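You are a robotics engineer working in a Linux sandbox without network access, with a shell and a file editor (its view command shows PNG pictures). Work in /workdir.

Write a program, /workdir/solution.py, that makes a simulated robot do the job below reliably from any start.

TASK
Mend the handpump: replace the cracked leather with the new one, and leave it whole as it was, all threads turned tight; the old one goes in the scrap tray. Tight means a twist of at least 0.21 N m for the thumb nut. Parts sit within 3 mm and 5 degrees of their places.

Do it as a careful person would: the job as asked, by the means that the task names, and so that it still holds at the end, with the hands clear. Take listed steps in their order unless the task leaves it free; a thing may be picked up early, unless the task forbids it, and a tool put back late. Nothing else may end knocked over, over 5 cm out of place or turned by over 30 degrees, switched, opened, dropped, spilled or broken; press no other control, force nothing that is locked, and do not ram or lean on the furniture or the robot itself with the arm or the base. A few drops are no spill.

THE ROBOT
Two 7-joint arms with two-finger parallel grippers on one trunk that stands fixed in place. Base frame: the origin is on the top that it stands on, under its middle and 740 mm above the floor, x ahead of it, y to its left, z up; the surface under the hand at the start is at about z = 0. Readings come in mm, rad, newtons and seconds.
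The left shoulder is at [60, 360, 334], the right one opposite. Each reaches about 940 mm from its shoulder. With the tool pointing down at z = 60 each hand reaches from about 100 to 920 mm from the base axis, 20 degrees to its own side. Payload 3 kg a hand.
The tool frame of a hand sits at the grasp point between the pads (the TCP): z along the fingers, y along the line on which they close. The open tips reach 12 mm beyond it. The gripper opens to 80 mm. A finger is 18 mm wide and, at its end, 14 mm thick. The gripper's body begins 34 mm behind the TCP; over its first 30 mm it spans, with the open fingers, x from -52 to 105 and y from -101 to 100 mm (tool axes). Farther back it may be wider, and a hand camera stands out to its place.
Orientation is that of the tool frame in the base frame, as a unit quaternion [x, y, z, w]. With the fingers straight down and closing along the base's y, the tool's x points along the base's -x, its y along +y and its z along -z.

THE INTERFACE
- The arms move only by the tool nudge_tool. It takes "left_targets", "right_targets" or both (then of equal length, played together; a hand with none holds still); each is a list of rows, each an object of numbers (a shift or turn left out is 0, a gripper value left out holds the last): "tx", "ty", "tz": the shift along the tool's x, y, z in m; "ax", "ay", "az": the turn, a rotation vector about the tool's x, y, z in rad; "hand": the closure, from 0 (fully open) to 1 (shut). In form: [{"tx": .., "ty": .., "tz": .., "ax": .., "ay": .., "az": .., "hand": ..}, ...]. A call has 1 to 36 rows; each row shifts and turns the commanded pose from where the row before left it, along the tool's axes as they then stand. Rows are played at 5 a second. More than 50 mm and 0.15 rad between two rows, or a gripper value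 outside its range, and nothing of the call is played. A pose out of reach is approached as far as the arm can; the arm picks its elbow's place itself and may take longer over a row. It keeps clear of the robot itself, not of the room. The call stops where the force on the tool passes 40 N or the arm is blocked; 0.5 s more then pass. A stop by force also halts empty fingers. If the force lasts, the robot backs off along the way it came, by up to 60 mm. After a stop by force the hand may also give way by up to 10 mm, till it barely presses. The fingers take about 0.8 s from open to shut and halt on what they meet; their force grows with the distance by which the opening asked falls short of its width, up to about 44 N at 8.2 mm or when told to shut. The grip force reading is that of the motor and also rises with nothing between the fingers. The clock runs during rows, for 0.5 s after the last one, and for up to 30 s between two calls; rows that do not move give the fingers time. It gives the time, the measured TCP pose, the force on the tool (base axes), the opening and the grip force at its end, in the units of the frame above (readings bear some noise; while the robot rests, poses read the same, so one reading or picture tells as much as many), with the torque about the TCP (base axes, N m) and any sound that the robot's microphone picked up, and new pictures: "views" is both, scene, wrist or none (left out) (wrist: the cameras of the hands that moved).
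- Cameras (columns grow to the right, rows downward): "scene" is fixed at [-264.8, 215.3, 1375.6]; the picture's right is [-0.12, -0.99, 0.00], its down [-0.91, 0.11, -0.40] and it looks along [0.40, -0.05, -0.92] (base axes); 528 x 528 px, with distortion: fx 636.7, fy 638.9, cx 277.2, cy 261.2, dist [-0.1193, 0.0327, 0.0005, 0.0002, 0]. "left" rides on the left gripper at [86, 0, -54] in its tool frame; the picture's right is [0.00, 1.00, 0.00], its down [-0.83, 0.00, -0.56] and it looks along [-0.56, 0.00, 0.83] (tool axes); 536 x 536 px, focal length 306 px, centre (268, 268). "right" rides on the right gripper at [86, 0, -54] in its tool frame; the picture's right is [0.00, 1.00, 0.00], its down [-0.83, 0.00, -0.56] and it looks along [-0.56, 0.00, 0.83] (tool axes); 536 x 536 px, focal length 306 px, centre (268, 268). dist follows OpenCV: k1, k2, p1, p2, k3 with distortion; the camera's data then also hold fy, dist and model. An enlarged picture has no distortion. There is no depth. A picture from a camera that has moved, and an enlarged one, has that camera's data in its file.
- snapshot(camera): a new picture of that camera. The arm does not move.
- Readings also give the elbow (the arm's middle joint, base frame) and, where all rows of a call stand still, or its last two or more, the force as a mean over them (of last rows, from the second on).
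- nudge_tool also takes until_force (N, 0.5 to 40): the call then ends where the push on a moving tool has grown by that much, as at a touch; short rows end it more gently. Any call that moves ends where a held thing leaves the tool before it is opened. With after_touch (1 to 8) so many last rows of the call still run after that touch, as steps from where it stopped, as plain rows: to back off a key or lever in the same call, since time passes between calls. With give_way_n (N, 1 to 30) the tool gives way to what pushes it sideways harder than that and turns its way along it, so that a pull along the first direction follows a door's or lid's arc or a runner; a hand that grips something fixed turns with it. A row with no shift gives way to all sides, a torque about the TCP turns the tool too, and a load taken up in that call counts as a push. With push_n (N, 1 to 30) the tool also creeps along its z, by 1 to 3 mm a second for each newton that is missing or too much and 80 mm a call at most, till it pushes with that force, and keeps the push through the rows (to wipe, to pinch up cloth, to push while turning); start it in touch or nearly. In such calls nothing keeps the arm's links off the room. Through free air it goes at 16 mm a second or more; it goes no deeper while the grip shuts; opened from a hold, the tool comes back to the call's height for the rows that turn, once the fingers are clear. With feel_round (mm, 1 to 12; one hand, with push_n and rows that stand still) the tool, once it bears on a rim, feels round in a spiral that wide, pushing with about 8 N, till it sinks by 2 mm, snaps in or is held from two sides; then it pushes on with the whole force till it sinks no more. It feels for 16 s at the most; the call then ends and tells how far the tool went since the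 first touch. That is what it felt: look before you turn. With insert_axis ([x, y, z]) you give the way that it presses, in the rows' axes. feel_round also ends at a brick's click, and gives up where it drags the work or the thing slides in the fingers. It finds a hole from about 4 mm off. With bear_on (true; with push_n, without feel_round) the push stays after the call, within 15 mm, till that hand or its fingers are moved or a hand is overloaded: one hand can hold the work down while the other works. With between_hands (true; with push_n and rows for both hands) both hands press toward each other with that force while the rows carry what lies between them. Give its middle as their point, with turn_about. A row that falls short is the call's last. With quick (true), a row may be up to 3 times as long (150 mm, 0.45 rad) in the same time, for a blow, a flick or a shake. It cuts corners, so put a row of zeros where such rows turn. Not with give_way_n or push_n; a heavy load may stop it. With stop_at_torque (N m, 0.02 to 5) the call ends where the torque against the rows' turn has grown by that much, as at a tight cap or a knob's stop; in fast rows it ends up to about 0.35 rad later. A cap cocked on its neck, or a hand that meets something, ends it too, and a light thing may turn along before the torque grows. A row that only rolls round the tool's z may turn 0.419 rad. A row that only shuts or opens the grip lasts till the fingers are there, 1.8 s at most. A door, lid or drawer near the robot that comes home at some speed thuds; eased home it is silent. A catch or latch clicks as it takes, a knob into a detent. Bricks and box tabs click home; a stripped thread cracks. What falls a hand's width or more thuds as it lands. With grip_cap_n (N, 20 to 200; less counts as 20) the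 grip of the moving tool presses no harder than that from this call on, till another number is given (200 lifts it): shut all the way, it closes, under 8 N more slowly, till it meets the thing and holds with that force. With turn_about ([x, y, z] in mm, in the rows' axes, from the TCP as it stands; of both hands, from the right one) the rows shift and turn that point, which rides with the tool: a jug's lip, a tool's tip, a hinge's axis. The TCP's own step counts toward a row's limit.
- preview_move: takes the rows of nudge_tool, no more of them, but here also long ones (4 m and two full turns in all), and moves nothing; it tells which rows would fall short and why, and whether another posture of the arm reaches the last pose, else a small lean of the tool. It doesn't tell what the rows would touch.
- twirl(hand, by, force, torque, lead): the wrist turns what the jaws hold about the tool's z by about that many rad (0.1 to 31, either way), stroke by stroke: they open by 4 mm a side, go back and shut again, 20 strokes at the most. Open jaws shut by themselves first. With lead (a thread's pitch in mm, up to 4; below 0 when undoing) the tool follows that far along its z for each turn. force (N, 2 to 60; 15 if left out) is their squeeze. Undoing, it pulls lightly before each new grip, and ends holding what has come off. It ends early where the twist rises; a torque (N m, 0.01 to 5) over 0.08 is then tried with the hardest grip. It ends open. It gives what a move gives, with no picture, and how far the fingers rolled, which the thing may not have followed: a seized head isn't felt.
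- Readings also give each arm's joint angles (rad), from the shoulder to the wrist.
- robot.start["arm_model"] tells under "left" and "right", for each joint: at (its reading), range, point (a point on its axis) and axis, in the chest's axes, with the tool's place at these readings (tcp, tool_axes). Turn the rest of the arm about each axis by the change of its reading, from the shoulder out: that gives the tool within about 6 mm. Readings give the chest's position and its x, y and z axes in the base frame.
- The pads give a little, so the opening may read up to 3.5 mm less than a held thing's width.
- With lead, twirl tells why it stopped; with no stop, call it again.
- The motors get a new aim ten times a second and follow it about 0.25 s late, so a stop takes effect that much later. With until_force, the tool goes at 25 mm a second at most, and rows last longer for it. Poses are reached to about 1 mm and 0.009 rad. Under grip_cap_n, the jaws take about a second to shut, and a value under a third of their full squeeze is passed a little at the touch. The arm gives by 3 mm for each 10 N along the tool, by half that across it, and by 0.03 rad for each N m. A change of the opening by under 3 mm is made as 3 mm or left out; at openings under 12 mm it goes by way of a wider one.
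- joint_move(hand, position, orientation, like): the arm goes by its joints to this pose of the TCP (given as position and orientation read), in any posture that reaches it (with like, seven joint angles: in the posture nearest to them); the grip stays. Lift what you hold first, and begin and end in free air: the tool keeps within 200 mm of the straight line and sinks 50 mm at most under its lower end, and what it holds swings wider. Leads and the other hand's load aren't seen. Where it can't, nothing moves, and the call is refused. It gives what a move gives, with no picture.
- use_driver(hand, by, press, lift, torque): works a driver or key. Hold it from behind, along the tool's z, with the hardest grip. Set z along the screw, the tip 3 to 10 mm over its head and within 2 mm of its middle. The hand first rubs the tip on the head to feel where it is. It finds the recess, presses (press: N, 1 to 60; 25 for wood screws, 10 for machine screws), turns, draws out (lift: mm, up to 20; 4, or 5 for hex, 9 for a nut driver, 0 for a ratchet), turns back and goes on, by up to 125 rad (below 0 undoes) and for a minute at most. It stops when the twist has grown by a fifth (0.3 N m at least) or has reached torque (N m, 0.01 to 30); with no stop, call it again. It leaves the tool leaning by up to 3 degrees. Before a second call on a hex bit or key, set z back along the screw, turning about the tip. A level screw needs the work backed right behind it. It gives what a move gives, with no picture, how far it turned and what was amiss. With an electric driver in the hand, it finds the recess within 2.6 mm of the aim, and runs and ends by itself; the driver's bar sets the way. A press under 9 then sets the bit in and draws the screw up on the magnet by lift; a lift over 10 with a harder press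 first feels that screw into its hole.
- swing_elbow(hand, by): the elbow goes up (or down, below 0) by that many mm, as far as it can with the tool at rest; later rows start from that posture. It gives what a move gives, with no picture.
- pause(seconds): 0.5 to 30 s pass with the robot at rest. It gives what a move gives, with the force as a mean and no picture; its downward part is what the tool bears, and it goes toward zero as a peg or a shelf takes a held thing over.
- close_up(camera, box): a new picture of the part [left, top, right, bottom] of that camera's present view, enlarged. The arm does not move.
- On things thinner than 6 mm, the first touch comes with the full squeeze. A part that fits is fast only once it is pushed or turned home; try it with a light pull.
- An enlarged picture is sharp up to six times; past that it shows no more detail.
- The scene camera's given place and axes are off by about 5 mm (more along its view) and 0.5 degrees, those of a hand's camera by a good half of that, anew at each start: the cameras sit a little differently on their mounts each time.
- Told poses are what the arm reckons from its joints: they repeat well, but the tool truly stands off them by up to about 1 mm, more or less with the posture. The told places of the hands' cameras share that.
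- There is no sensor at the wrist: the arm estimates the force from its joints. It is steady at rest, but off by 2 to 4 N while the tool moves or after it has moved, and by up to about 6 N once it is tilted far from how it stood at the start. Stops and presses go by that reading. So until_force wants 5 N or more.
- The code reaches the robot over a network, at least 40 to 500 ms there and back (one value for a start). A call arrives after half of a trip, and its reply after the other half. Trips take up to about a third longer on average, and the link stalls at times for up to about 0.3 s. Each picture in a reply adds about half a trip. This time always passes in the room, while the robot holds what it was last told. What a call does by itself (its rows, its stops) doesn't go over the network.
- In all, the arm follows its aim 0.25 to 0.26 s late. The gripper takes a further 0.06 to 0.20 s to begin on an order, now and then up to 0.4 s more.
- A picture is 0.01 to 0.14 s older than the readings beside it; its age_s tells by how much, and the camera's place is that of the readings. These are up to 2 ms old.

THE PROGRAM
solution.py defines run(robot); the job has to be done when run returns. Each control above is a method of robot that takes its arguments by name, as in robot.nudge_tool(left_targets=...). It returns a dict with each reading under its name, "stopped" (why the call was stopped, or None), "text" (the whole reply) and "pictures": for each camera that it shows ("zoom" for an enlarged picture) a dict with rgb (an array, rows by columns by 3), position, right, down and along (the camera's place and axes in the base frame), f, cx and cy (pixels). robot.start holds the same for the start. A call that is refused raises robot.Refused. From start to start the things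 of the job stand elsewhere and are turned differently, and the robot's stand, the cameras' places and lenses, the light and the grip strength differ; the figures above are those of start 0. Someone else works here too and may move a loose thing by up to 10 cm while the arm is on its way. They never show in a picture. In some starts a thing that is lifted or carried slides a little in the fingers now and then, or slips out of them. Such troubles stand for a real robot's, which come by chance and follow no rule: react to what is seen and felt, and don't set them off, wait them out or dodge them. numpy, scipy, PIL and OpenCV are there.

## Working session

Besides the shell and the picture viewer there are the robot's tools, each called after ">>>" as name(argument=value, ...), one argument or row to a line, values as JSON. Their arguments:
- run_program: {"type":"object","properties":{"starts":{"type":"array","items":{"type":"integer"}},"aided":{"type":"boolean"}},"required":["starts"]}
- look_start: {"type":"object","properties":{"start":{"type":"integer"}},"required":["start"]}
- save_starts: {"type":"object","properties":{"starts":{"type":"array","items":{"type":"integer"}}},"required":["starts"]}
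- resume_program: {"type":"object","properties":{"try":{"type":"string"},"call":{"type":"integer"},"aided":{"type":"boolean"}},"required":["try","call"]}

Start 0 reads:
time: 0.0
left_position: [387.9, 467.4, 417.6]
left_orientation: [0.001, 1.0, 0.0, 0.0]
left_wrist_force: [-0.1, 0.0, 0.0]
left_wrist_torque: [-0.02, 0.02, -0.01]
left_gripper_width: 80.1
left_grasp_force: 0.1
left_joint angles: [-0.234, -0.686, -0.065, 2.482, -0.042, 1.344, -0.276]
left_elbow: [-74.0, 333.9, 631.0]
right_position: [513.5, 75.0, 321.8]
right_orientation: [0.0, 1.0, 0.0, 0.0]
right_wrist_force: [0.0, 0.0, 0.0]
right_wrist_torque: [0.0, 0.0, 0.0]
right_gripper_width: 80.1
right_grasp_force: 0.1
right_joint angles: [-0.105, 0.422, 1.005, 1.752, -0.384, 1.18, 1.011]
right_elbow: [236.0, -308.9, 603.9]
chest position: [-0.1, 0.1, 333.9]
chest axes: [[1.0, -0.0002, 0.0], [0.0002, 1.0, 0.0], [0.0, 0.0, 1.0]]
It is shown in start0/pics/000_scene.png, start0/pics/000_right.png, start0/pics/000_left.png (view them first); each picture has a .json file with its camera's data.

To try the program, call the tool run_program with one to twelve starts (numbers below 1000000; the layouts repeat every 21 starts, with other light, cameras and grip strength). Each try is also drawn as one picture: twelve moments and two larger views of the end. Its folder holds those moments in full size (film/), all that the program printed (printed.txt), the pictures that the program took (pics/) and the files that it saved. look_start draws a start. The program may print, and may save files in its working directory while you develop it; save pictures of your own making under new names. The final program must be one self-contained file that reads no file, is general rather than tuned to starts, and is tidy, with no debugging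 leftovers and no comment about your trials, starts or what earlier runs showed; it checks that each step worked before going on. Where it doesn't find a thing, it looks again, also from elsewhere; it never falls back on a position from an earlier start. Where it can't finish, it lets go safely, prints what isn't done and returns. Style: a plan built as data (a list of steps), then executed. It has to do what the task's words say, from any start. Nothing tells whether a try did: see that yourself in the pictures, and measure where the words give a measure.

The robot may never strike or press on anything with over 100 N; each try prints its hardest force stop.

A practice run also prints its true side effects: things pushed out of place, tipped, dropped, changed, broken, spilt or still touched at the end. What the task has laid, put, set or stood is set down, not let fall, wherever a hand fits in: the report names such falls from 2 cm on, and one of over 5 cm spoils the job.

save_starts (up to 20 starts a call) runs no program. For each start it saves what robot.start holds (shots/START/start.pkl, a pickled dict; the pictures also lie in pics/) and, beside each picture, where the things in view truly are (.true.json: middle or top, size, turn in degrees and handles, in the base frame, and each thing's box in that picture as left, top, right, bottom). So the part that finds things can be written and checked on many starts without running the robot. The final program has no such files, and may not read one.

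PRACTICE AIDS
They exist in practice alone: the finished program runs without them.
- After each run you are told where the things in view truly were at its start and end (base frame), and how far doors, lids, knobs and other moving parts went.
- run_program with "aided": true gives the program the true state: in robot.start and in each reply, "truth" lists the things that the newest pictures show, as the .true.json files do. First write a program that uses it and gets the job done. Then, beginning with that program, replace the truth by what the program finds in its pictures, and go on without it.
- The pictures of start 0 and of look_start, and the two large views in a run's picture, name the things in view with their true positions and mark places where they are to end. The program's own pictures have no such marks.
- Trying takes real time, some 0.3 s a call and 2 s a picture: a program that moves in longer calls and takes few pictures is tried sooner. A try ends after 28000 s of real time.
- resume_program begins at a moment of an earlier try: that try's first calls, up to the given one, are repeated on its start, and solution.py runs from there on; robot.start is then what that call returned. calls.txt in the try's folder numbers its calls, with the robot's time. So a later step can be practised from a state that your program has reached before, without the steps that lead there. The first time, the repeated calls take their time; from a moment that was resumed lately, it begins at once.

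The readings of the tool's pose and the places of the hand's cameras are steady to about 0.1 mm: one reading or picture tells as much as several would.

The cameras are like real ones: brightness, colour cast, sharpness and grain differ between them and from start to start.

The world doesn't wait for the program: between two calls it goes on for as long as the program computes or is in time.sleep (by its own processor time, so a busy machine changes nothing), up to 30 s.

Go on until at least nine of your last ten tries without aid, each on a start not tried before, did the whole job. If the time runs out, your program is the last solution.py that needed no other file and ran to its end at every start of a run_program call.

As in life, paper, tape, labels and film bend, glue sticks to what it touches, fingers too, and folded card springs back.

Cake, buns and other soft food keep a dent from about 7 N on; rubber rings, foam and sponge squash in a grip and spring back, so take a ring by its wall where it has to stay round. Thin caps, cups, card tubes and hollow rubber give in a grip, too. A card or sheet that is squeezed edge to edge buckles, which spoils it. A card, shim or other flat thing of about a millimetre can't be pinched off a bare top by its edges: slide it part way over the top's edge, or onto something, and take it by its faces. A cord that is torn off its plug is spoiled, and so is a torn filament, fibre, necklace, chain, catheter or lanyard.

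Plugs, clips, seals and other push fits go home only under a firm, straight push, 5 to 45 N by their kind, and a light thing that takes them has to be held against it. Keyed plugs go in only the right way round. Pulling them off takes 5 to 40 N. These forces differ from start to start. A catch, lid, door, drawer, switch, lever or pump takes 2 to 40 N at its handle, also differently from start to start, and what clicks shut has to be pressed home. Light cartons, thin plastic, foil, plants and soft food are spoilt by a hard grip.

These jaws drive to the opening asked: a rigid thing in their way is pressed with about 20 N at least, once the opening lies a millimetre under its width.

```bash
cd /workdir; ls -laR . | head -50; cat start0/pics/*.json; nproc; free -g; python3 -c "import cv2, scipy, numpy; print(cv2.__version__, scipy.__version__, numpy.__version__)"; pip list 2>/dev/null
```

```text
.:
total 16
drwxr-xr-x  4 agent agent 4096 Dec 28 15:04 .
drwxr-xr-x 22 root  root  4096 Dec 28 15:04 ..
drwxr-xr-x  2 agent agent 4096 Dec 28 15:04 pics
drwxr-xr-x  3 agent agent 4096 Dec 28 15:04 start0

./pics:
total 8
drwxr-xr-x 2 agent agent 4096 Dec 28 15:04 .
drwxr-xr-x 4 agent agent 4096 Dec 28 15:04 ..

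./start0:
total 12
drwxr-xr-x 3 agent agent 4096 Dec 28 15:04 .
drwxr-xr-x 4 agent agent 4096 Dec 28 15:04 ..
drwxr-xr-x 2 agent agent 4096 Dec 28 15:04 pics

./start0/pics:
total 1148
drwxr-xr-x 2 agent agent   4096 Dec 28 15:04 .
drwxr-xr-x 3 agent agent   4096 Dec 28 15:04 ..
-rw-r--r-- 1 agent agent    191 Jan  1  1970 000_left.json
-rw-r--r-- 1 agent agent 312239 Jan  1  1970 000_left.png
-rw-r--r-- 1 agent agent    190 Jan  1  1970 000_right.json
-rw-r--r-- 1 agent agent 411857 Jan  1  1970 000_right.png
-rw-r--r-- 1 agent agent    274 Jan  1  1970 000_scene.json
-rw-r--r-- 1 agent agent 425499 Jan  1  1970 000_scene.png
{"position": [302.3, 466.3, 471.7], "right": [-0.0003, 1.0, -0.0001], "down": [0.8269, 0.0003, 0.5622], "along": [0.5623, -0.0, -0.8269], "f": 306.1, "cx": 268.0, "cy": 268.0, "age_s": 0.039}{"position": [427.0, 74.6, 377.6], "right": [-0.0007, 1.0, 0.0013], "down": [0.827, -0.0001, 0.5623], "along": [0.5623, 0.0014, -0.827], "f": 306.1, "cx": 268.0, "cy": 268.0, "age_s": 0.025}{"position": [-264.8, 215.3, 1375.6], "right": [-0.123, -0.9924, 0.0], "down": [-0.9104, 0.1128, -0.3981], "along": [0.3951, -0.049, -0.9173], "f": 636.7, "cx": 277.2, "cy": 261.2, "fy": 638.9, "dist": [-0.1193, 0.0327, 0.0005, 0.0002, 0], "model": "radial", "age_s": 0.046}2
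               total        used        free      shared  buff/cache   available
Mem:               3           0           3           0           0           3
Swap:              0           0           0
4.12.0 1.16.1 2.3.5
```

View /workdir/start0/pics/000_scene.png

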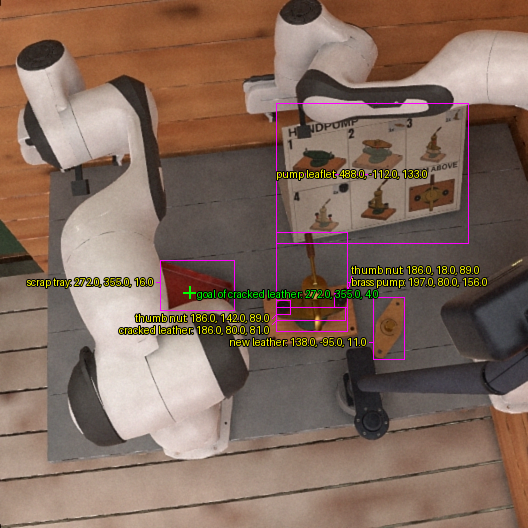

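View /workdir/start0/pics/000_right.png

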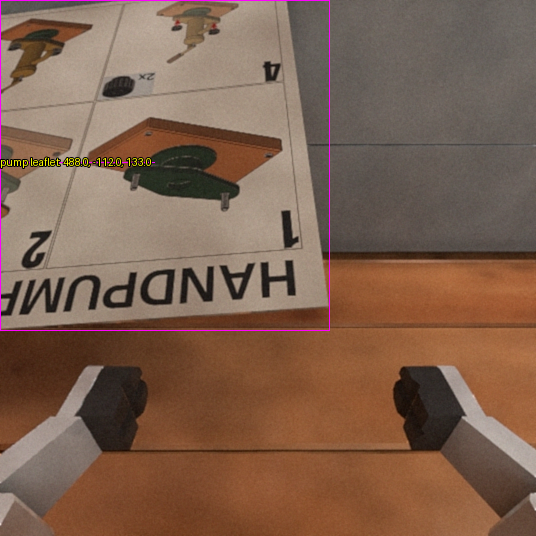

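View /workdir/start0/pics/000_left.png

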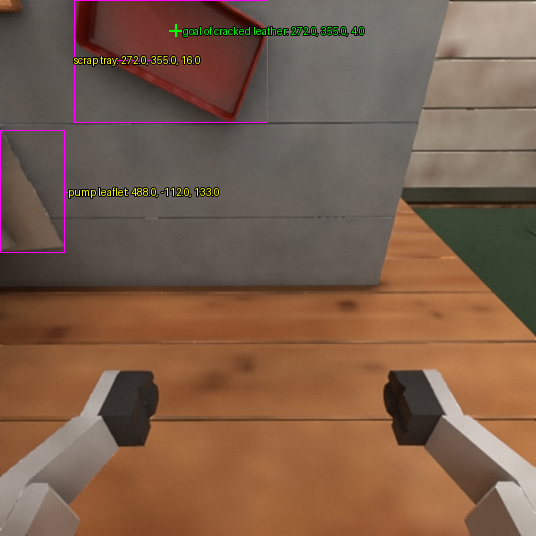

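>>> save_starts(
  starts=[0,1,2,3,4,5,6,7,8,9,10,11,12,13,14,15,16,17,18,19],
)

```text
shots/0: start.pkl, pics/000_scene.true.json, pics/000_right.true.json, pics/000_left.true.json
shots/1: start.pkl, pics/000_scene.true.json, pics/000_right.true.json, pics/000_left.true.json
shots/2: start.pkl, pics/000_scene.true.json, pics/000_right.true.json, pics/000_left.true.json
shots/3: start.pkl, pics/000_scene.true.json, pics/000_right.true.json, pics/000_left.true.json
shots/4: start.pkl, pics/000_scene.true.json, pics/000_right.true.json, pics/000_left.true.json
shots/5: start.pkl, pics/000_scene.true.json, pics/000_right.true.json, pics/000_left.true.json
shots/6: start.pkl, pics/000_scene.true.json, pics/000_right.true.json, pics/000_left.true.json
shots/7: start.pkl, pics/000_scene.true.json, pics/000_right.true.json, pics/000_left.true.json
shots/8: start.pkl, pics/000_scene.true.json, pics/000_right.true.json, pics/000_left.true.json
shots/9: start.pkl, pics/000_scene.true.json, pics/000_right.true.json, pics/000_left.true.json
shots/10: start.pkl, pics/000_scene.true.json, pics/000_right.true.json, pics/000_left.true.json
shots/11: start.pkl, pics/000_scene.true.json, pics/000_right.true.json, pics/000_left.true.json
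shots/12: start.pkl, pics/000_scene.true.json, pics/000_right.true.json, pics/000_left.true.json
shots/13: start.pkl, pics/000_scene.true.json, pics/000_right.true.json, pics/000_left.true.json
shots/14: start.pkl, pics/000_scene.true.json, pics/000_right.true.json, pics/000_left.true.json
shots/15: start.pkl, pics/000_scene.true.json, pics/000_right.true.json, pics/000_left.true.json
shots/16: start.pkl, pics/000_scene.true.json, pics/000_right.true.json, pics/000_left.true.json
shots/17: start.pkl, pics/000_scene.true.json, pics/000_right.true.json, pics/000_left.true.json
shots/18: start.pkl, pics/000_scene.true.json, pics/000_right.true.json, pics/000_left.true.json
shots/19: start.pkl, pics/000_scene.true.json, pics/000_right.true.json, pics/000_left.true.json
```

```bash
cd /workdir; ls -R . | head -60
```

```text
.:
pics
shots
start0

./pics:

./shots:
0
1
10
11
12
13
14
15
16
17
18
19
2
3
4
5
6
7
8
9

./shots/0:
pics
start.pkl

./shots/0/pics:
000_left.json
000_left.png
000_left.true.json
000_right.json
000_right.png
000_right.true.json
000_scene.json
000_scene.png
000_scene.true.json

./shots/1:
pics
start.pkl

./shots/1/pics:
000_left.json
000_left.png
000_left.true.json
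000_right.json
000_right.png
000_right.true.json
000_scene.json
000_scene.png
000_scene.true.json

./shots/10:
```

```bash
cd /workdir; cat shots/0/pics/000_scene.true.json; echo; python3 -c "
import pickle
s=pickle.load(open('shots/0/start.pkl','rb'))
for k,v in s.items():
    if k!='pictures': print(k,':',v)
for k,v in s['pictures'].items(): print(k,{a:(b if a!='rgb' else b.shape) for a,b in v.items()})
"
```

```text
{"time_s": 0.0, "things": [{"name": "new leather", "centre": [138.0, -95.0, 11.0], "size": [155.0, 60.0, 22.0], "yaw": 149.0, "tilt": 0, "foot_top_z": [0.0, 22.0], "box": [373, 297, 404, 359]}, {"name": "brass pump", "centre": [197.0, 80.0, 156.0], "size": [155.0, 180.0, 164.0], "yaw": -90.0, "tilt": 0, "foot_top_z": [74.0, 238.0], "box": [276, 232, 347, 331]}, {"name": "thumb nut", "centre": [186.0, 142.0, 89.0], "size": [28.0, 27.0, 21.0], "yaw": -90.0, "tilt": 0, "foot_top_z": [79.0, 100.0], "box": [276, 300, 290, 314]}, {"name": "thumb nut", "centre": [186.0, 18.0, 89.0], "size": [28.0, 27.0, 21.0], "yaw": -90.0, "tilt": 0, "foot_top_z": [79.0, 100.0], "box": [334, 293, 347, 307]}, {"name": "cracked leather", "centre": [186.0, 80.0, 81.0], "size": [155.0, 60.0, 22.0], "yaw": -90.0, "tilt": 0, "foot_top_z": [70.0, 92.0], "box": [276, 307, 345, 320]}, {"name": "scrap", "top": [272.0, 355.0, 4.0], "size": [194.0, 104.0], "yaw": -116.0}, {"name": "pump leaflet", "centre": [488.0, -112.0, 133.0], "size": [420.0, 193.0, 265.0], "yaw": -85.0, "tilt": 0, "foot_top_z": [0.0, 265.0], "box": [276, 103, 468, 243]}, {"name": "scrap tray", "centre": [272.0, 355.0, 16.0], "size": [200.0, 110.0, 32.0], "yaw": -116.0, "tilt": 0, "foot_top_z": [0.0, 32.0], "box": [160, 260, 234, 310]}]}
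stopped : None
text : time: 0.0
left_position: [387.9, 467.4, 417.6]
left_orientation: [0.001, 1.0, 0.0, 0.0]
left_wrist_force: [-0.1, 0.0, 0.0]
left_wrist_torque: [-0.02, 0.02, -0.01]
left_gripper_width: 80.1
left_grasp_force: 0.1
left_joint angles: [-0.234, -0.686, -0.065, 2.482, -0.042, 1.344, -0.276]
left_elbow: [-74.0, 333.9, 631.0]
right_position: [513.5, 75.0, 321.8]
right_orientation: [0.0, 1.0, 0.0, 0.0]
right_wrist_force: [0.0, 0.0, 0.0]
right_wrist_torque: [0.0, 0.0, 0.0]
right_gripper_width: 80.1
right_grasp_force: 0.1
right_joint angles: [-0.105, 0.422, 1.005, 1.752, -0.384, 1.18, 1.011]
right_elbow: [236.0, -308.9, 603.9]
chest position: [-0.1, 0.1, 333.9]
chest axes: [[1.0, -0.0002, 0.0], [0.0002, 1.0, 0.0], [0.0, 0.0, 1.0]]
time : 0.0
left_position : [387.9, 467.4, 417.6]
left_orientation : [0.001, 1.0, 0.0, 0.0]
left_wrist_force : [-0.1, 0.0, 0.0]
left_wrist_torque : [-0.02, 0.02, -0.01]
left_gripper_width : 80.1
left_grasp_force : 0.1
left_joint angles : [-0.234, -0.686, -0.065, 2.482, -0.042, 1.344, -0.276]
left_elbow : [-74.0, 333.9, 631.0]
right_position : [513.5, 75.0, 321.8]
right_orientation : [0.0, 1.0, 0.0, 0.0]
right_wrist_force : [0.0, 0.0, 0.0]
right_wrist_torque : [0.0, 0.0, 0.0]
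right_gripper_width : 80.1
right_grasp_force : 0.1
right_joint angles : [-0.105, 0.422, 1.005, 1.752, -0.384, 1.18, 1.011]
right_elbow : [236.0, -308.9, 603.9]
chest position : [-0.1, 0.1, 333.9]
chest axes : [[1.0, -0.0002, 0.0], [0.0002, 1.0, 0.0], [0.0, 0.0, 1.0]]
arm_model : {'left': {'at': [-0.23457, -0.68574, -0.06475, 2.48273, -0.04119, 1.34355, -0.27646], 'range': [[-2.86234, 2.86234], [-1.72788, 1.72788], [-2.86234, 2.86234], [0.10472, 3.03687], [-2.86234, 2.86234], [-0.57596, 3.12414], [-3.64774, 2.07694]], 'point': [[60.0, 360.0, 0.0], [60.0, 360.0, 0.0], [-134.6, 313.5, 244.6], [-73.9, 333.5, 296.7], [303.1, 443.6, 290.6], [303.1, 443.6, 290.6], [387.8, 467.4, 183.7]], 'axis': [[0.0, 0.0, -1.0], [-0.2325, 0.9726, 0.0], [0.6159, 0.1472, -0.7739], [-0.2807, 0.9589, -0.041], [-0.9377, -0.2648, 0.225], [-0.272, 0.9623, -0.0008], [-0.0005, 0.0007, 1.0]], 'slides': [False, False, False, False, False, False, False], 'tcp': [387.9, 467.4, 83.7], 'tool_axes': [[-1.0, 0.0009, -0.0005], [0.0009, 1.0, -0.0007], [0.0005, -0.0007, -1.0]]}, 'right': {'at': [-0.10524, 0.4222, 1.00531, 1.75249, -0.38362, 1.17949, 1.01089], 'range': [[-2.86234, 2.86234], [-1.72788, 1.72788], [-2.86234, 2.86234], [0.10472, 3.03687], [-2.86234, 2.86234], [-0.57596, 3.12414], [-3.64774, 2.07694]], 'point': [[60.0, -360.0, 0.0], [60.0, -360.0, 0.0], [188.8, -373.6, 288.3], [236.2, -308.6, 270.2], [466.6, 0.4, 194.7], [466.6, 0.4, 194.7], [513.4, 75.0, 87.8]], 'axis': [[0.0, 0.0, 1.0], [0.105, 0.9945, 0.0], [0.4075, -0.043, 0.9122], [-0.7097, 0.6137, 0.346], [0.4917, 0.7832, -0.3807], [-0.847, 0.5316, -0.0002], [0.0006, 0.0006, -1.0]], 'slides': [False, False, False, False, False, False, False], 'tcp': [513.5, 75.1, -12.2], 'tool_axes': [[-1.0, 0.0006, -0.0006], [0.0006, 1.0, 0.0006], [0.0006, 0.0006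, -1.0]]}}
scene {'position': array([-264.8,  215.3, 1375.6]), 'right': array([-0.123 , -0.9924,  0.    ]), 'down': array([-0.9104,  0.1128, -0.3981]), 'along': array([ 0.3951, -0.049 , -0.9173]), 'f': 636.7, 'cx': 277.2, 'cy': 261.2, 'fy': 638.9, 'dist': array([-0.1193,  0.0327,  0.0005,  0.0002,  0.    ]), 'model': 'radial', 'age_s': 0.046, 'rgb': (528, 528, 3)}
right {'position': array([427. ,  74.6, 377.6]), 'right': array([-7.0e-04,  1.0e+00,  1.3e-03]), 'down': array([ 8.270e-01, -1.000e-04,  5.623e-01]), 'along': array([ 0.5623,  0.0014, -0.827 ]), 'f': 306.1, 'cx': 268.0, 'cy': 268.0, 'age_s': 0.025, 'rgb': (536, 536, 3)}
left {'position': array([302.3, 466.3, 471.7]), 'right': array([-3.e-04,  1.e+00, -1.e-04]), 'down': array([8.269e-01, 3.000e-04, 5.622e-01]), 'along': array([ 0.5623, -0.    , -0.8269]), 'f': 306.1, 'cx': 268.0, 'cy': 268.0, 'age_s': 0.039, 'rgb': (536, 536, 3)}
```

>>> save_starts(
  starts=[20,21,22,23,24,25,26,27,28,29,30,31,32,33,34,35,36,37,38,39],
)

```text
shots/20: start.pkl, pics/000_scene.true.json, pics/000_right.true.json, pics/000_left.true.json
shots/21: start.pkl, pics/000_scene.true.json, pics/000_right.true.json, pics/000_left.true.json
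shots/22: start.pkl, pics/000_scene.true.json, pics/000_right.true.json, pics/000_left.true.json
shots/23: start.pkl, pics/000_scene.true.json, pics/000_right.true.json, pics/000_left.true.json
shots/24: start.pkl, pics/000_scene.true.json, pics/000_right.true.json, pics/000_left.true.json
shots/25: start.pkl, pics/000_scene.true.json, pics/000_right.true.json, pics/000_left.true.json
shots/26: start.pkl, pics/000_scene.true.json, pics/000_right.true.json, pics/000_left.true.json
shots/27: start.pkl, pics/000_scene.true.json, pics/000_right.true.json, pics/000_left.true.json
shots/28: start.pkl, pics/000_scene.true.json, pics/000_right.true.json, pics/000_left.true.json
shots/29: start.pkl, pics/000_scene.true.json, pics/000_right.true.json, pics/000_left.true.json
shots/30: start.pkl, pics/000_scene.true.json, pics/000_right.true.json, pics/000_left.true.json
shots/31: start.pkl, pics/000_scene.true.json, pics/000_right.true.json, pics/000_left.true.json
shots/32: start.pkl, pics/000_scene.true.json, pics/000_right.true.json, pics/000_left.true.json
shots/33: start.pkl, pics/000_scene.true.json, pics/000_right.true.json, pics/000_left.true.json
shots/34: start.pkl, pics/000_scene.true.json, pics/000_right.true.json, pics/000_left.true.json
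shots/35: start.pkl, pics/000_scene.true.json, pics/000_right.true.json, pics/000_left.true.json
shots/36: start.pkl, pics/000_scene.true.json, pics/000_right.true.json, pics/000_left.true.json
shots/37: start.pkl, pics/000_scene.true.json, pics/000_right.true.json, pics/000_left.true.json
shots/38: start.pkl, pics/000_scene.true.json, pics/000_right.true.json, pics/000_left.true.json
shots/39: start.pkl, pics/000_scene.true.json, pics/000_right.true.json, pics/000_left.true.json
```

```bash
cd /workdir; mkdir -p dev; cat > dev/summ.py <<'E'
import pickle,json,glob
import numpy as np
from PIL import Image, ImageDraw
for i in range(23):
    s=pickle.load(open(f'shots/{i}/start.pkl','rb'))
    th={}
    for c in ['scene','left','right']:
        for t in json.load(open(f'shots/{i}/pics/000_{c}.true.json'))['things']:
            th[(t['name'],tuple(t.get('centre',t.get('top'))))]=t
    print('---',i,s['left_position'],s['right_position'],s['chest position'],s['pictures']['scene']['position'], s['arm_model']['left']['point'][0])
    for k,t in sorted(th.items()):
        if k[0]!='scrap': print('   ',k,t['size'],t['yaw'],t.get('tilt'),t.get('foot_top_z'), t.get('handles',''))
for g in range(4):
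    im=Image.new('RGB',(528*3,528*2))
    for j in range(6):
        i=g*6+j
        s=pickle.load(open(f'shots/{i}/start.pkl','rb'))
        a=Image.fromarray(s['pictures']['scene']['rgb']); ImageDraw.Draw(a).text((5,5),str(i),fill=(255,255,0))
        im.paste(a,((j%3)*528,(j//3)*528))
    im.save(f'dev/m{g}.png')
E
python3 dev/summ.py
```

```text
--- 0 [387.9, 467.4, 417.6] [513.5, 75.0, 321.8] [-0.1, 0.1, 333.9] [-264.8  215.3 1375.6] [60.0, 360.0, 0.0]
    ('brass pump', (197.0, 80.0, 156.0)) [155.0, 180.0, 164.0] -90.0 0 [74.0, 238.0] 
    ('cracked leather', (186.0, 80.0, 81.0)) [155.0, 60.0, 22.0] -90.0 0 [70.0, 92.0] 
    ('new leather', (138.0, -95.0, 11.0)) [155.0, 60.0, 22.0] 149.0 0 [0.0, 22.0] 
    ('pump leaflet', (488.0, -112.0, 133.0)) [420.0, 193.0, 265.0] -85.0 0 [0.0, 265.0] 
    ('scrap tray', (272.0, 355.0, 16.0)) [200.0, 110.0, 32.0] -116.0 0 [0.0, 32.0] 
    ('thumb nut', (186.0, 18.0, 89.0)) [28.0, 27.0, 21.0] -90.0 0 [79.0, 100.0] 
    ('thumb nut', (186.0, 142.0, 89.0)) [28.0, 27.0, 21.0] -90.0 0 [79.0, 100.0] 
--- 1 [484.9, -3.2, 387.0] [407.2, -360.7, 417.4] [-0.0, -0.0, 333.9] [ -88.5 -153.9 1057.2] [60.0, 360.0, 0.0]
    ('brass pump', (197.0, -70.0, 156.0)) [155.0, 180.0, 164.0] -90.0 0 [74.0, 238.0] 
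    ('cracked leather', (186.0, -70.0, 81.0)) [155.0, 60.0, 22.0] -90.0 0 [70.0, 92.0] 
    ('new leather', (120.0, -231.0, 11.0)) [155.0, 60.0, 22.0] -6.0 0 [0.0, 22.0] 
    ('pump leaflet', (518.0, -236.0, 133.0)) [420.0, 193.0, 265.0] -86.0 0 [0.0, 265.0] 
    ('thumb nut', (186.0, -132.0, 89.0)) [28.0, 27.0, 21.0] -90.0 0 [79.0, 100.0] 
    ('thumb nut', (186.0, -8.0, 89.0)) [28.0, 27.0, 21.0] -90.0 0 [79.0, 100.0] 
--- 2 [529.4, 155.4, 312.6] [526.2, -282.6, 384.9] [-0.1, 0.0, 334.0] [-111.1  144.7 1062.5] [60.0, 360.0, 0.0]
    ('brass pump', (197.0, -20.0, 156.0)) [155.0, 180.0, 164.0] -90.0 0 [74.0, 238.0] 
    ('cracked leather', (186.0, -20.0, 81.0)) [155.0, 60.0, 22.0] -90.0 0 [70.0, 92.0] 
    ('new leather', (111.0, -181.0, 11.0)) [155.0, 60.0, 22.0] -140.0 0 [0.0, 22.0] 
    ('pump leaflet', (496.0, -164.0, 133.0)) [420.0, 193.0, 265.0] -99.0 0 [0.0, 265.0] 
    ('scrap tray', (221.0, 189.0, 16.0)) [200.0, 110.0, 32.0] -78.0 0 [0.0, 32.0] 
    ('thumb nut', (186.0, -82.0, 89.0)) [28.0, 27.0, 21.0] -90.0 0 [79.0, 100.0] 
    ('thumb nut', (186.0, 42.0, 89.0)) [28.0, 27.0, 21.0] -90.0 0 [79.0, 100.0] 
--- 3 [447.6, 386.7, 319.8] [597.4, -171.5, 392.1] [0.1, -0.1, 333.8] [-786.6  735.5  605. ] [60.0, 360.0, 0.0]
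    ('brass pump', (197.0, 30.0, 156.0)) [155.0, 180.0, 164.0] -90.0 0 [74.0, 238.0] 
    ('cracked leather', (186.0, 30.0, 81.0)) [155.0, 60.0, 22.0] -90.0 0 [70.0, 92.0] 
    ('new leather', (90.0, -187.0, 11.0)) [155.0, 60.0, 22.0] 150.0 0 [0.0, 22.0] 
    ('pump leaflet', (500.0, -216.0, 133.0)) [420.0, 193.0, 265.0] -80.0 0 [0.0, 265.0] 
    ('scrap tray', (331.0, 333.0, 16.0)) [200.0, 110.0, 32.0] -59.0 0 [0.0, 32.0] 
    ('thumb nut', (186.0, -32.0, 89.0)) [28.0, 27.0, 21.0] -90.0 0 [79.0, 100.0] 
    ('thumb nut', (186.0, 92.0, 89.0)) [28.0, 27.0, 21.0] -90.0 0 [79.0, 100.0] 
--- 4 [597.4, 248.7, 387.6] [539.6, -147.8, 362.2] [-0.1, 0.1, 333.9] [ -55.6  -57.7 1045.3] [60.0, 360.0, 0.0]
    ('brass pump', (197.0, 30.0, 156.0)) [155.0, 180.0, 164.0] -90.0 0 [74.0, 238.0] 
    ('new leather', (255.0, -247.0, 11.0)) [155.0, 60.0, 22.0] -87.0 0 [0.0, 22.0] 
    ('pump leaflet', (475.0, -181.0, 133.0)) [420.0, 193.0, 265.0] -88.0 0 [0.0, 265.0] 
    ('scrap tray', (360.0, 238.0, 16.0)) [200.0, 110.0, 32.0] -86.0 0 [0.0, 32.0] 
    ('thumb nut', (186.0, -32.0, 89.0)) [28.0, 27.0, 21.0] -90.0 0 [79.0, 100.0] 
    ('thumb nut', (186.0, 92.0, 89.0)) [28.0, 27.0, 21.0] -90.0 0 [79.0, 100.0] 
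--- 5 [532.6, 172.6, 328.1] [559.1, -377.1, 371.8] [0.0, -0.0, 334.0] [-526.3  701.8  985.2] [60.0, 360.0, 0.0]
    ('brass pump', (147.0, -20.0, 156.0)) [155.0, 180.0, 164.0] -90.0 0 [74.0, 238.0] 
    ('cracked leather', (136.0, -20.0, 81.0)) [155.0, 60.0, 22.0] -90.0 0 [70.0, 92.0] 
    ('new leather', (-2.0, -198.0, 11.0)) [155.0, 60.0, 22.0] -107.0 0 [0.0, 22.0] 
    ('pump leaflet', (427.0, -310.0, 133.0)) [420.0, 193.0, 265.0] -81.0 0 [0.0, 265.0] 
    ('thumb nut', (136.0, -82.0, 89.0)) [28.0, 27.0, 21.0] -90.0 0 [79.0, 100.0] 
    ('thumb nut', (136.0, 42.0, 89.0)) [28.0, 27.0, 21.0] -90.0 0 [79.0, 100.0] 
--- 6 [542.8, 161.3, 324.0] [459.1, -157.0, 341.8] [0.1, 0.0, 334.1] [-114.8   97.4 1036.4] [60.0, 360.0, 0.0]
    ('brass pump', (147.0, -20.0, 156.0)) [155.0, 180.0, 164.0] -90.0 0 [74.0, 238.0] 
    ('cracked leather', (136.0, -20.0, 81.0)) [155.0, 60.0, 22.0] -90.0 0 [70.0, 92.0] 
    ('new leather', (75.0, -217.0, 11.0)) [155.0, 60.0, 22.0] -32.0 0 [0.0, 22.0] 
    ('pump leaflet', (398.0, -177.0, 133.0)) [420.0, 193.0, 265.0] -98.0 0 [0.0, 265.0] 
    ('thumb nut', (136.0, -82.0, 89.0)) [28.0, 27.0, 21.0] -90.0 0 [79.0, 100.0] 
    ('thumb nut', (136.0, 42.0, 89.0)) [28.0, 27.0, 21.0] -90.0 0 [79.0, 100.0] 
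--- 7 [428.2, 339.7, 346.0] [603.8, -172.4, 312.5] [0.0, -0.0, 334.0] [-96.4  17.7 891.2] [60.0, 360.0, 0.0]
    ('brass pump', (197.0, 30.0, 156.0)) [155.0, 180.0, 164.0] -90.0 0 [74.0, 238.0] 
    ('new leather', (181.0, -163.0, 11.0)) [155.0, 60.0, 22.0] 93.0 0 [0.0, 22.0] 
    ('pump leaflet', (369.0, -323.0, 133.0)) [420.0, 193.0, 265.0] -96.0 0 [0.0, 265.0] 
    ('scrap tray', (339.0, 266.0, 16.0)) [200.0, 110.0, 32.0] -64.0 0 [0.0, 32.0] 
    ('thumb nut', (186.0, -32.0, 89.0)) [28.0, 27.0, 21.0] -90.0 0 [79.0, 100.0] 
    ('thumb nut', (186.0, 92.0, 89.0)) [28.0, 27.0, 21.0] -90.0 0 [79.0, 100.0] 
--- 8 [518.9, 357.6, 388.5] [524.8, -115.1, 376.4] [0.1, -0.0, 334.2] [-1106.   1097.7   491.2] [60.0, 360.0, 0.0]
    ('brass pump', (197.0, 30.0, 156.0)) [155.0, 180.0, 164.0] -90.0 0 [74.0, 238.0] 
    ('cracked leather', (186.0, 30.0, 81.0)) [155.0, 60.0, 22.0] -90.0 0 [70.0, 92.0] 
    ('new leather', (94.0, -163.0, 11.0)) [155.0, 60.0, 22.0] -166.0 0 [0.0, 22.0] 
    ('pump leaflet', (433.0, -292.0, 133.0)) [420.0, 193.0, 265.0] -83.0 0 [0.0, 265.0] 
    ('thumb nut', (186.0, -32.0, 89.0)) [28.0, 27.0, 21.0] -90.0 0 [79.0, 100.0] 
    ('thumb nut', (186.0, 92.0, 89.0)) [28.0, 27.0, 21.0] -90.0 0 [79.0, 100.0] 
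--- 9 [566.1, 283.5, 363.1] [462.0, -146.6, 342.9] [-0.0, -0.1, 334.0] [-103.    -5.3  883.9] [60.0, 360.0, 0.0]
    ('brass pump', (197.0, 30.0, 156.0)) [155.0, 180.0, 164.0] -90.0 0 [74.0, 238.0] 
    ('new leather', (111.0, -164.0, 11.0)) [155.0, 60.0, 22.0] 61.0 0 [0.0, 22.0] 
    ('pump leaflet', (369.0, -321.0, 133.0)) [420.0, 193.0, 265.0] -102.0 0 [0.0, 265.0] 
    ('thumb nut', (186.0, -32.0, 89.0)) [28.0, 27.0, 21.0] -90.0 0 [79.0, 100.0] 
    ('thumb nut', (186.0, 92.0, 89.0)) [28.0, 27.0, 21.0] -90.0 0 [79.0, 100.0] 
--- 10 [570.3, 385.3, 378.9] [556.3, -130.7, 397.4] [-0.2, -0.0, 333.9] [-118.3    9.2 1099.5] [60.0, 360.0, 0.0]
    ('brass pump', (197.0, 30.0, 156.0)) [155.0, 180.0, 164.0] -90.0 0 [74.0, 238.0] 
    ('cracked leather', (186.0, 30.0, 81.0)) [155.0, 60.0, 22.0] -90.0 0 [70.0, 92.0] 
    ('new leather', (156.0, -145.0, 11.0)) [155.0, 60.0, 22.0] 116.0 0 [0.0, 22.0] 
    ('pump leaflet', (405.0, -164.0, 133.0)) [420.0, 193.0, 265.0] -92.0 0 [0.0, 265.0] 
    ('thumb nut', (186.0, -32.0, 89.0)) [28.0, 27.0, 21.0] -90.0 0 [79.0, 100.0] 
    ('thumb nut', (186.0, 92.0, 89.0)) [28.0, 27.0, 21.0] -90.0 0 [79.0, 100.0] 
--- 11 [503.2, 263.3, 318.8] [473.4, -106.6, 394.8] [0.0, 0.1, 334.1] [ -57.2  -66.8 1077.4] [60.0, 360.0, 0.0]
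    ('brass pump', (197.0, 30.0, 156.0)) [155.0, 180.0, 164.0] -90.0 0 [74.0, 238.0] 
    ('new leather', (121.0, -184.0, 11.0)) [155.0, 60.0, 22.0] -51.0 0 [0.0, 22.0] 
    ('pump leaflet', (467.0, -273.0, 133.0)) [420.0, 193.0, 265.0] -97.0 0 [0.0, 265.0] 
    ('scrap tray', (315.0, 225.0, 16.0)) [200.0, 110.0, 32.0] -92.0 0 [0.0, 32.0] 
    ('thumb nut', (186.0, -32.0, 89.0)) [28.0, 27.0, 21.0] -90.0 0 [79.0, 100.0] 
    ('thumb nut', (186.0, 92.0, 89.0)) [28.0, 27.0, 21.0] -90.0 0 [79.0, 100.0] 
--- 12 [438.6, 321.5, 390.5] [523.7, -58.3, 316.2] [0.0, 0.2, 334.0] [-106.8   13.2  882.2] [60.0, 360.0, 0.0]
    ('brass pump', (197.0, 30.0, 156.0)) [155.0, 180.0, 164.0] -90.0 0 [74.0, 238.0] 
    ('cracked leather', (186.0, 30.0, 81.0)) [155.0, 60.0, 22.0] -90.0 0 [70.0, 92.0] 
    ('new leather', (114.0, -126.0, 11.0)) [155.0, 60.0, 22.0] -50.0 0 [0.0, 22.0] 
    ('pump leaflet', (505.0, -116.0, 133.0)) [420.0, 193.0, 265.0] -87.0 0 [0.0, 265.0] 
    ('scrap tray', (252.0, 263.0, 16.0)) [200.0, 110.0, 32.0] -78.0 0 [0.0, 32.0] 
    ('thumb nut', (186.0, -32.0, 89.0)) [28.0, 27.0, 21.0] -90.0 0 [79.0, 100.0] 
    ('thumb nut', (186.0, 92.0, 89.0)) [28.0, 27.0, 21.0] -90.0 0 [79.0, 100.0] 
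--- 13 [533.3, 226.0, 334.9] [608.4, -263.9, 376.2] [0.1, -0.1, 334.1] [-313.8  682.9  394. ] [60.0, 360.0, 0.0]
    ('brass pump', (197.0, -20.0, 156.0)) [155.0, 180.0, 164.0] -90.0 0 [74.0, 238.0] 
    ('cracked leather', (186.0, -20.0, 81.0)) [155.0, 60.0, 22.0] -90.0 0 [70.0, 92.0] 
    ('new leather', (187.0, -209.0, 11.0)) [155.0, 60.0, 22.0] -110.0 0 [0.0, 22.0] 
    ('pump leaflet', (400.0, -382.0, 133.0)) [420.0, 193.0, 265.0] -93.0 0 [0.0, 265.0] 
    ('thumb nut', (186.0, -82.0, 89.0)) [28.0, 27.0, 21.0] -90.0 0 [79.0, 100.0] 
    ('thumb nut', (186.0, 42.0, 89.0)) [28.0, 27.0, 21.0] -90.0 0 [79.0, 100.0] 
--- 14 [539.2, 247.8, 312.7] [476.7, -92.1, 417.4] [-0.0, -0.1, 333.9] [-474.3  521.6  405. ] [60.0, 360.0, 0.0]
    ('brass pump', (197.0, 30.0, 156.0)) [155.0, 180.0, 164.0] -90.0 0 [74.0, 238.0] 
    ('cracked leather', (186.0, 30.0, 81.0)) [155.0, 60.0, 22.0] -90.0 0 [70.0, 92.0] 
    ('new leather', (116.0, -194.0, 11.0)) [155.0, 60.0, 22.0] 147.0 0 [0.0, 22.0] 
    ('pump leaflet', (404.0, -298.0, 133.0)) [420.0, 193.0, 265.0] -87.0 0 [0.0, 265.0] 
    ('scrap tray', (339.0, 215.0, 16.0)) [200.0, 110.0, 32.0] -125.0 0 [0.0, 32.0] 
    ('thumb nut', (186.0, -32.0, 89.0)) [28.0, 27.0, 21.0] -90.0 0 [79.0, 100.0] 
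    ('thumb nut', (186.0, 92.0, 89.0)) [28.0, 27.0, 21.0] -90.0 0 [79.0, 100.0] 
--- 15 [380.1, 442.3, 410.1] [484.5, 24.2, 325.3] [0.1, -0.0, 334.1] [-195.9 -283.2  907.3] [60.0, 360.0, 0.0]
    ('brass pump', (147.0, 80.0, 156.0)) [155.0, 180.0, 164.0] -90.0 0 [74.0, 238.0] 
    ('cracked leather', (136.0, 80.0, 81.0)) [155.0, 60.0, 22.0] -90.0 0 [70.0, 92.0] 
    ('new leather', (170.0, -113.0, 11.0)) [155.0, 60.0, 22.0] -43.0 0 [0.0, 22.0] 
    ('pump leaflet', (446.0, -100.0, 133.0)) [420.0, 193.0, 265.0] -91.0 0 [0.0, 265.0] 
    ('scrap tray', (241.0, 350.0, 16.0)) [200.0, 110.0, 32.0] -75.0 0 [0.0, 32.0] 
    ('thumb nut', (136.0, 18.0, 89.0)) [28.0, 27.0, 21.0] -90.0 0 [79.0, 100.0] 
    ('thumb nut', (136.0, 142.0, 89.0)) [28.0, 27.0, 21.0] -90.0 0 [79.0, 100.0] 
--- 16 [345.0, 501.2, 312.4] [485.4, 1.9, 316.1] [-0.1, 0.1, 334.0] [-110.5  169.2 1072.5] [60.0, 360.0, 0.0]
    ('brass pump', (147.0, 80.0, 156.0)) [155.0, 180.0, 164.0] -90.0 0 [74.0, 238.0] 
    ('cracked leather', (136.0, 80.0, 81.0)) [155.0, 60.0, 22.0] -90.0 0 [70.0, 92.0] 
    ('new leather', (78.0, -171.0, 11.0)) [155.0, 60.0, 22.0] -126.0 0 [0.0, 22.0] 
    ('pump leaflet', (414.0, -194.0, 133.0)) [420.0, 193.0, 265.0] -107.0 0 [0.0, 265.0] 
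    ('scrap tray', (308.0, 334.0, 16.0)) [200.0, 110.0, 32.0] -120.0 0 [0.0, 32.0] 
    ('thumb nut', (136.0, 18.0, 89.0)) [28.0, 27.0, 21.0] -90.0 0 [79.0, 100.0] 
    ('thumb nut', (136.0, 142.0, 89.0)) [28.0, 27.0, 21.0] -90.0 0 [79.0, 100.0] 
--- 17 [440.5, 201.9, 398.5] [440.2, -203.3, 349.5] [0.1, -0.1, 334.1] [-102.2    3.1  884.4] [60.0, 360.0, 0.0]
    ('brass pump', (147.0, -20.0, 156.0)) [155.0, 180.0, 164.0] -90.0 0 [74.0, 238.0] 
    ('new leather', (7.0, -177.0, 11.0)) [155.0, 60.0, 22.0] -53.0 0 [0.0, 22.0] 
    ('pump leaflet', (387.0, -370.0, 133.0)) [420.0, 193.0, 265.0] -99.0 0 [0.0, 265.0] 
    ('scrap tray', (278.0, 275.0, 16.0)) [200.0, 110.0, 32.0] -79.0 0 [0.0, 32.0] 
    ('thumb nut', (136.0, -82.0, 89.0)) [28.0, 27.0, 21.0] -90.0 0 [79.0, 100.0] 
    ('thumb nut', (136.0, 42.0, 89.0)) [28.0, 27.0, 21.0] -90.0 0 [79.0, 100.0] 
--- 18 [534.7, 296.0, 351.7] [604.9, -231.6, 329.5] [0.0, -0.1, 334.1] [-224.4  287.7  884.6] [60.0, 360.0, 0.0]
    ('brass pump', (197.0, 30.0, 156.0)) [155.0, 180.0, 164.0] -90.0 0 [74.0, 238.0] 
    ('cracked leather', (186.0, 30.0, 81.0)) [155.0, 60.0, 22.0] -90.0 0 [70.0, 92.0] 
    ('new leather', (173.0, -226.0, 11.0)) [155.0, 60.0, 22.0] -79.0 0 [0.0, 22.0] 
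    ('pump leaflet', (477.0, -202.0, 133.0)) [420.0, 193.0, 265.0] -75.0 0 [0.0, 265.0] 
    ('scrap tray', (366.0, 209.0, 16.0)) [200.0, 110.0, 32.0] -92.0 0 [0.0, 32.0] 
    ('thumb nut', (186.0, -32.0, 89.0)) [28.0, 27.0, 21.0] -90.0 0 [79.0, 100.0] 
    ('thumb nut', (186.0, 92.0, 89.0)) [28.0, 27.0, 21.0] -90.0 0 [79.0, 100.0] 
--- 19 [484.8, 16.7, 357.3] [436.9, -440.7, 390.3] [-0.2, -0.1, 333.9] [-224.3  525.4  769.2] [60.0, 360.0, 0.0]
    ('brass pump', (197.0, -70.0, 156.0)) [155.0, 180.0, 164.0] -90.0 0 [74.0, 238.0] 
    ('cracked leather', (186.0, -70.0, 81.0)) [155.0, 60.0, 22.0] -90.0 0 [70.0, 92.0] 
    ('new leather', (226.0, -304.0, 11.0)) [155.0, 60.0, 22.0] 153.0 0 [0.0, 22.0] 
    ('pump leaflet', (499.0, -307.0, 133.0)) [420.0, 193.0, 265.0] -98.0 0 [0.0, 265.0] 
    ('thumb nut', (186.0, -132.0, 89.0)) [28.0, 27.0, 21.0] -90.0 0 [79.0, 100.0] 
    ('thumb nut', (186.0, -8.0, 89.0)) [28.0, 27.0, 21.0] -90.0 0 [79.0, 100.0] 
--- 20 [458.7, 266.2, 371.4] [547.7, -170.5, 326.9] [0.1, -0.1, 333.9] [ -27.9   96.8 1051.4] [60.0, 360.0, 0.0]
    ('brass pump', (197.0, 30.0, 156.0)) [155.0, 180.0, 164.0] -90.0 0 [74.0, 238.0] 
    ('cracked leather', (186.0, 30.0, 81.0)) [155.0, 60.0, 22.0] -90.0 0 [70.0, 92.0] 
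    ('new leather', (89.0, -156.0, 11.0)) [155.0, 60.0, 22.0] 143.0 0 [0.0, 22.0] 
    ('pump leaflet', (465.0, -239.0, 133.0)) [420.0, 193.0, 265.0] -98.0 0 [0.0, 265.0] 
    ('scrap tray', (290.0, 234.0, 16.0)) [200.0, 110.0, 32.0] -62.0 0 [0.0, 32.0] 
    ('thumb nut', (186.0, -32.0, 89.0)) [28.0, 27.0, 21.0] -90.0 0 [79.0, 100.0] 
    ('thumb nut', (186.0, 92.0, 89.0)) [28.0, 27.0, 21.0] -90.0 0 [79.0, 100.0] 
--- 21 [447.7, 501.1, 308.1] [555.9, 64.0, 310.5] [-0.1, -0.2, 333.8] [-104.5   22.9  886. ] [60.0, 360.0, 0.0]
    ('brass pump', (197.0, 80.0, 156.0)) [155.0, 180.0, 164.0] -90.0 0 [74.0, 238.0] 
    ('new leather', (138.0, -95.0, 11.0)) [155.0, 60.0, 22.0] 149.0 0 [0.0, 22.0] 
    ('pump leaflet', (488.0, -112.0, 133.0)) [420.0, 193.0, 265.0] -85.0 0 [0.0, 265.0] 
    ('scrap tray', (272.0, 355.0, 16.0)) [200.0, 110.0, 32.0] -116.0 0 [0.0, 32.0] 
    ('thumb nut', (186.0, 18.0, 89.0)) [28.0, 27.0, 21.0] -90.0 0 [79.0, 100.0] 
    ('thumb nut', (186.0, 142.0, 89.0)) [28.0, 27.0, 21.0] -90.0 0 [79.0, 100.0] 
--- 22 [484.9, -15.6, 369.5] [450.6, -343.3, 396.3] [-0.0, 0.0, 334.1] [ -64.2  -10.8 1066.3] [60.0, 360.0, 0.0]
    ('brass pump', (197.0, -70.0, 156.0)) [155.0, 180.0, 164.0] -90.0 0 [74.0, 238.0] 
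    ('cracked leather', (186.0, -70.0, 81.0)) [155.0, 60.0, 22.0] -90.0 0 [70.0, 92.0] 
    ('new leather', (120.0, -231.0, 11.0)) [155.0, 60.0, 22.0] -6.0 0 [0.0, 22.0] 
    ('pump leaflet', (518.0, -236.0, 133.0)) [420.0, 193.0, 265.0] -86.0 0 [0.0, 265.0] 
    ('thumb nut', (186.0, -132.0, 89.0)) [28.0, 27.0, 21.0] -90.0 0 [79.0, 100.0] 
    ('thumb nut', (186.0, -8.0, 89.0)) [28.0, 27.0, 21.0] -90.0 0 [79.0, 100.0] 
```

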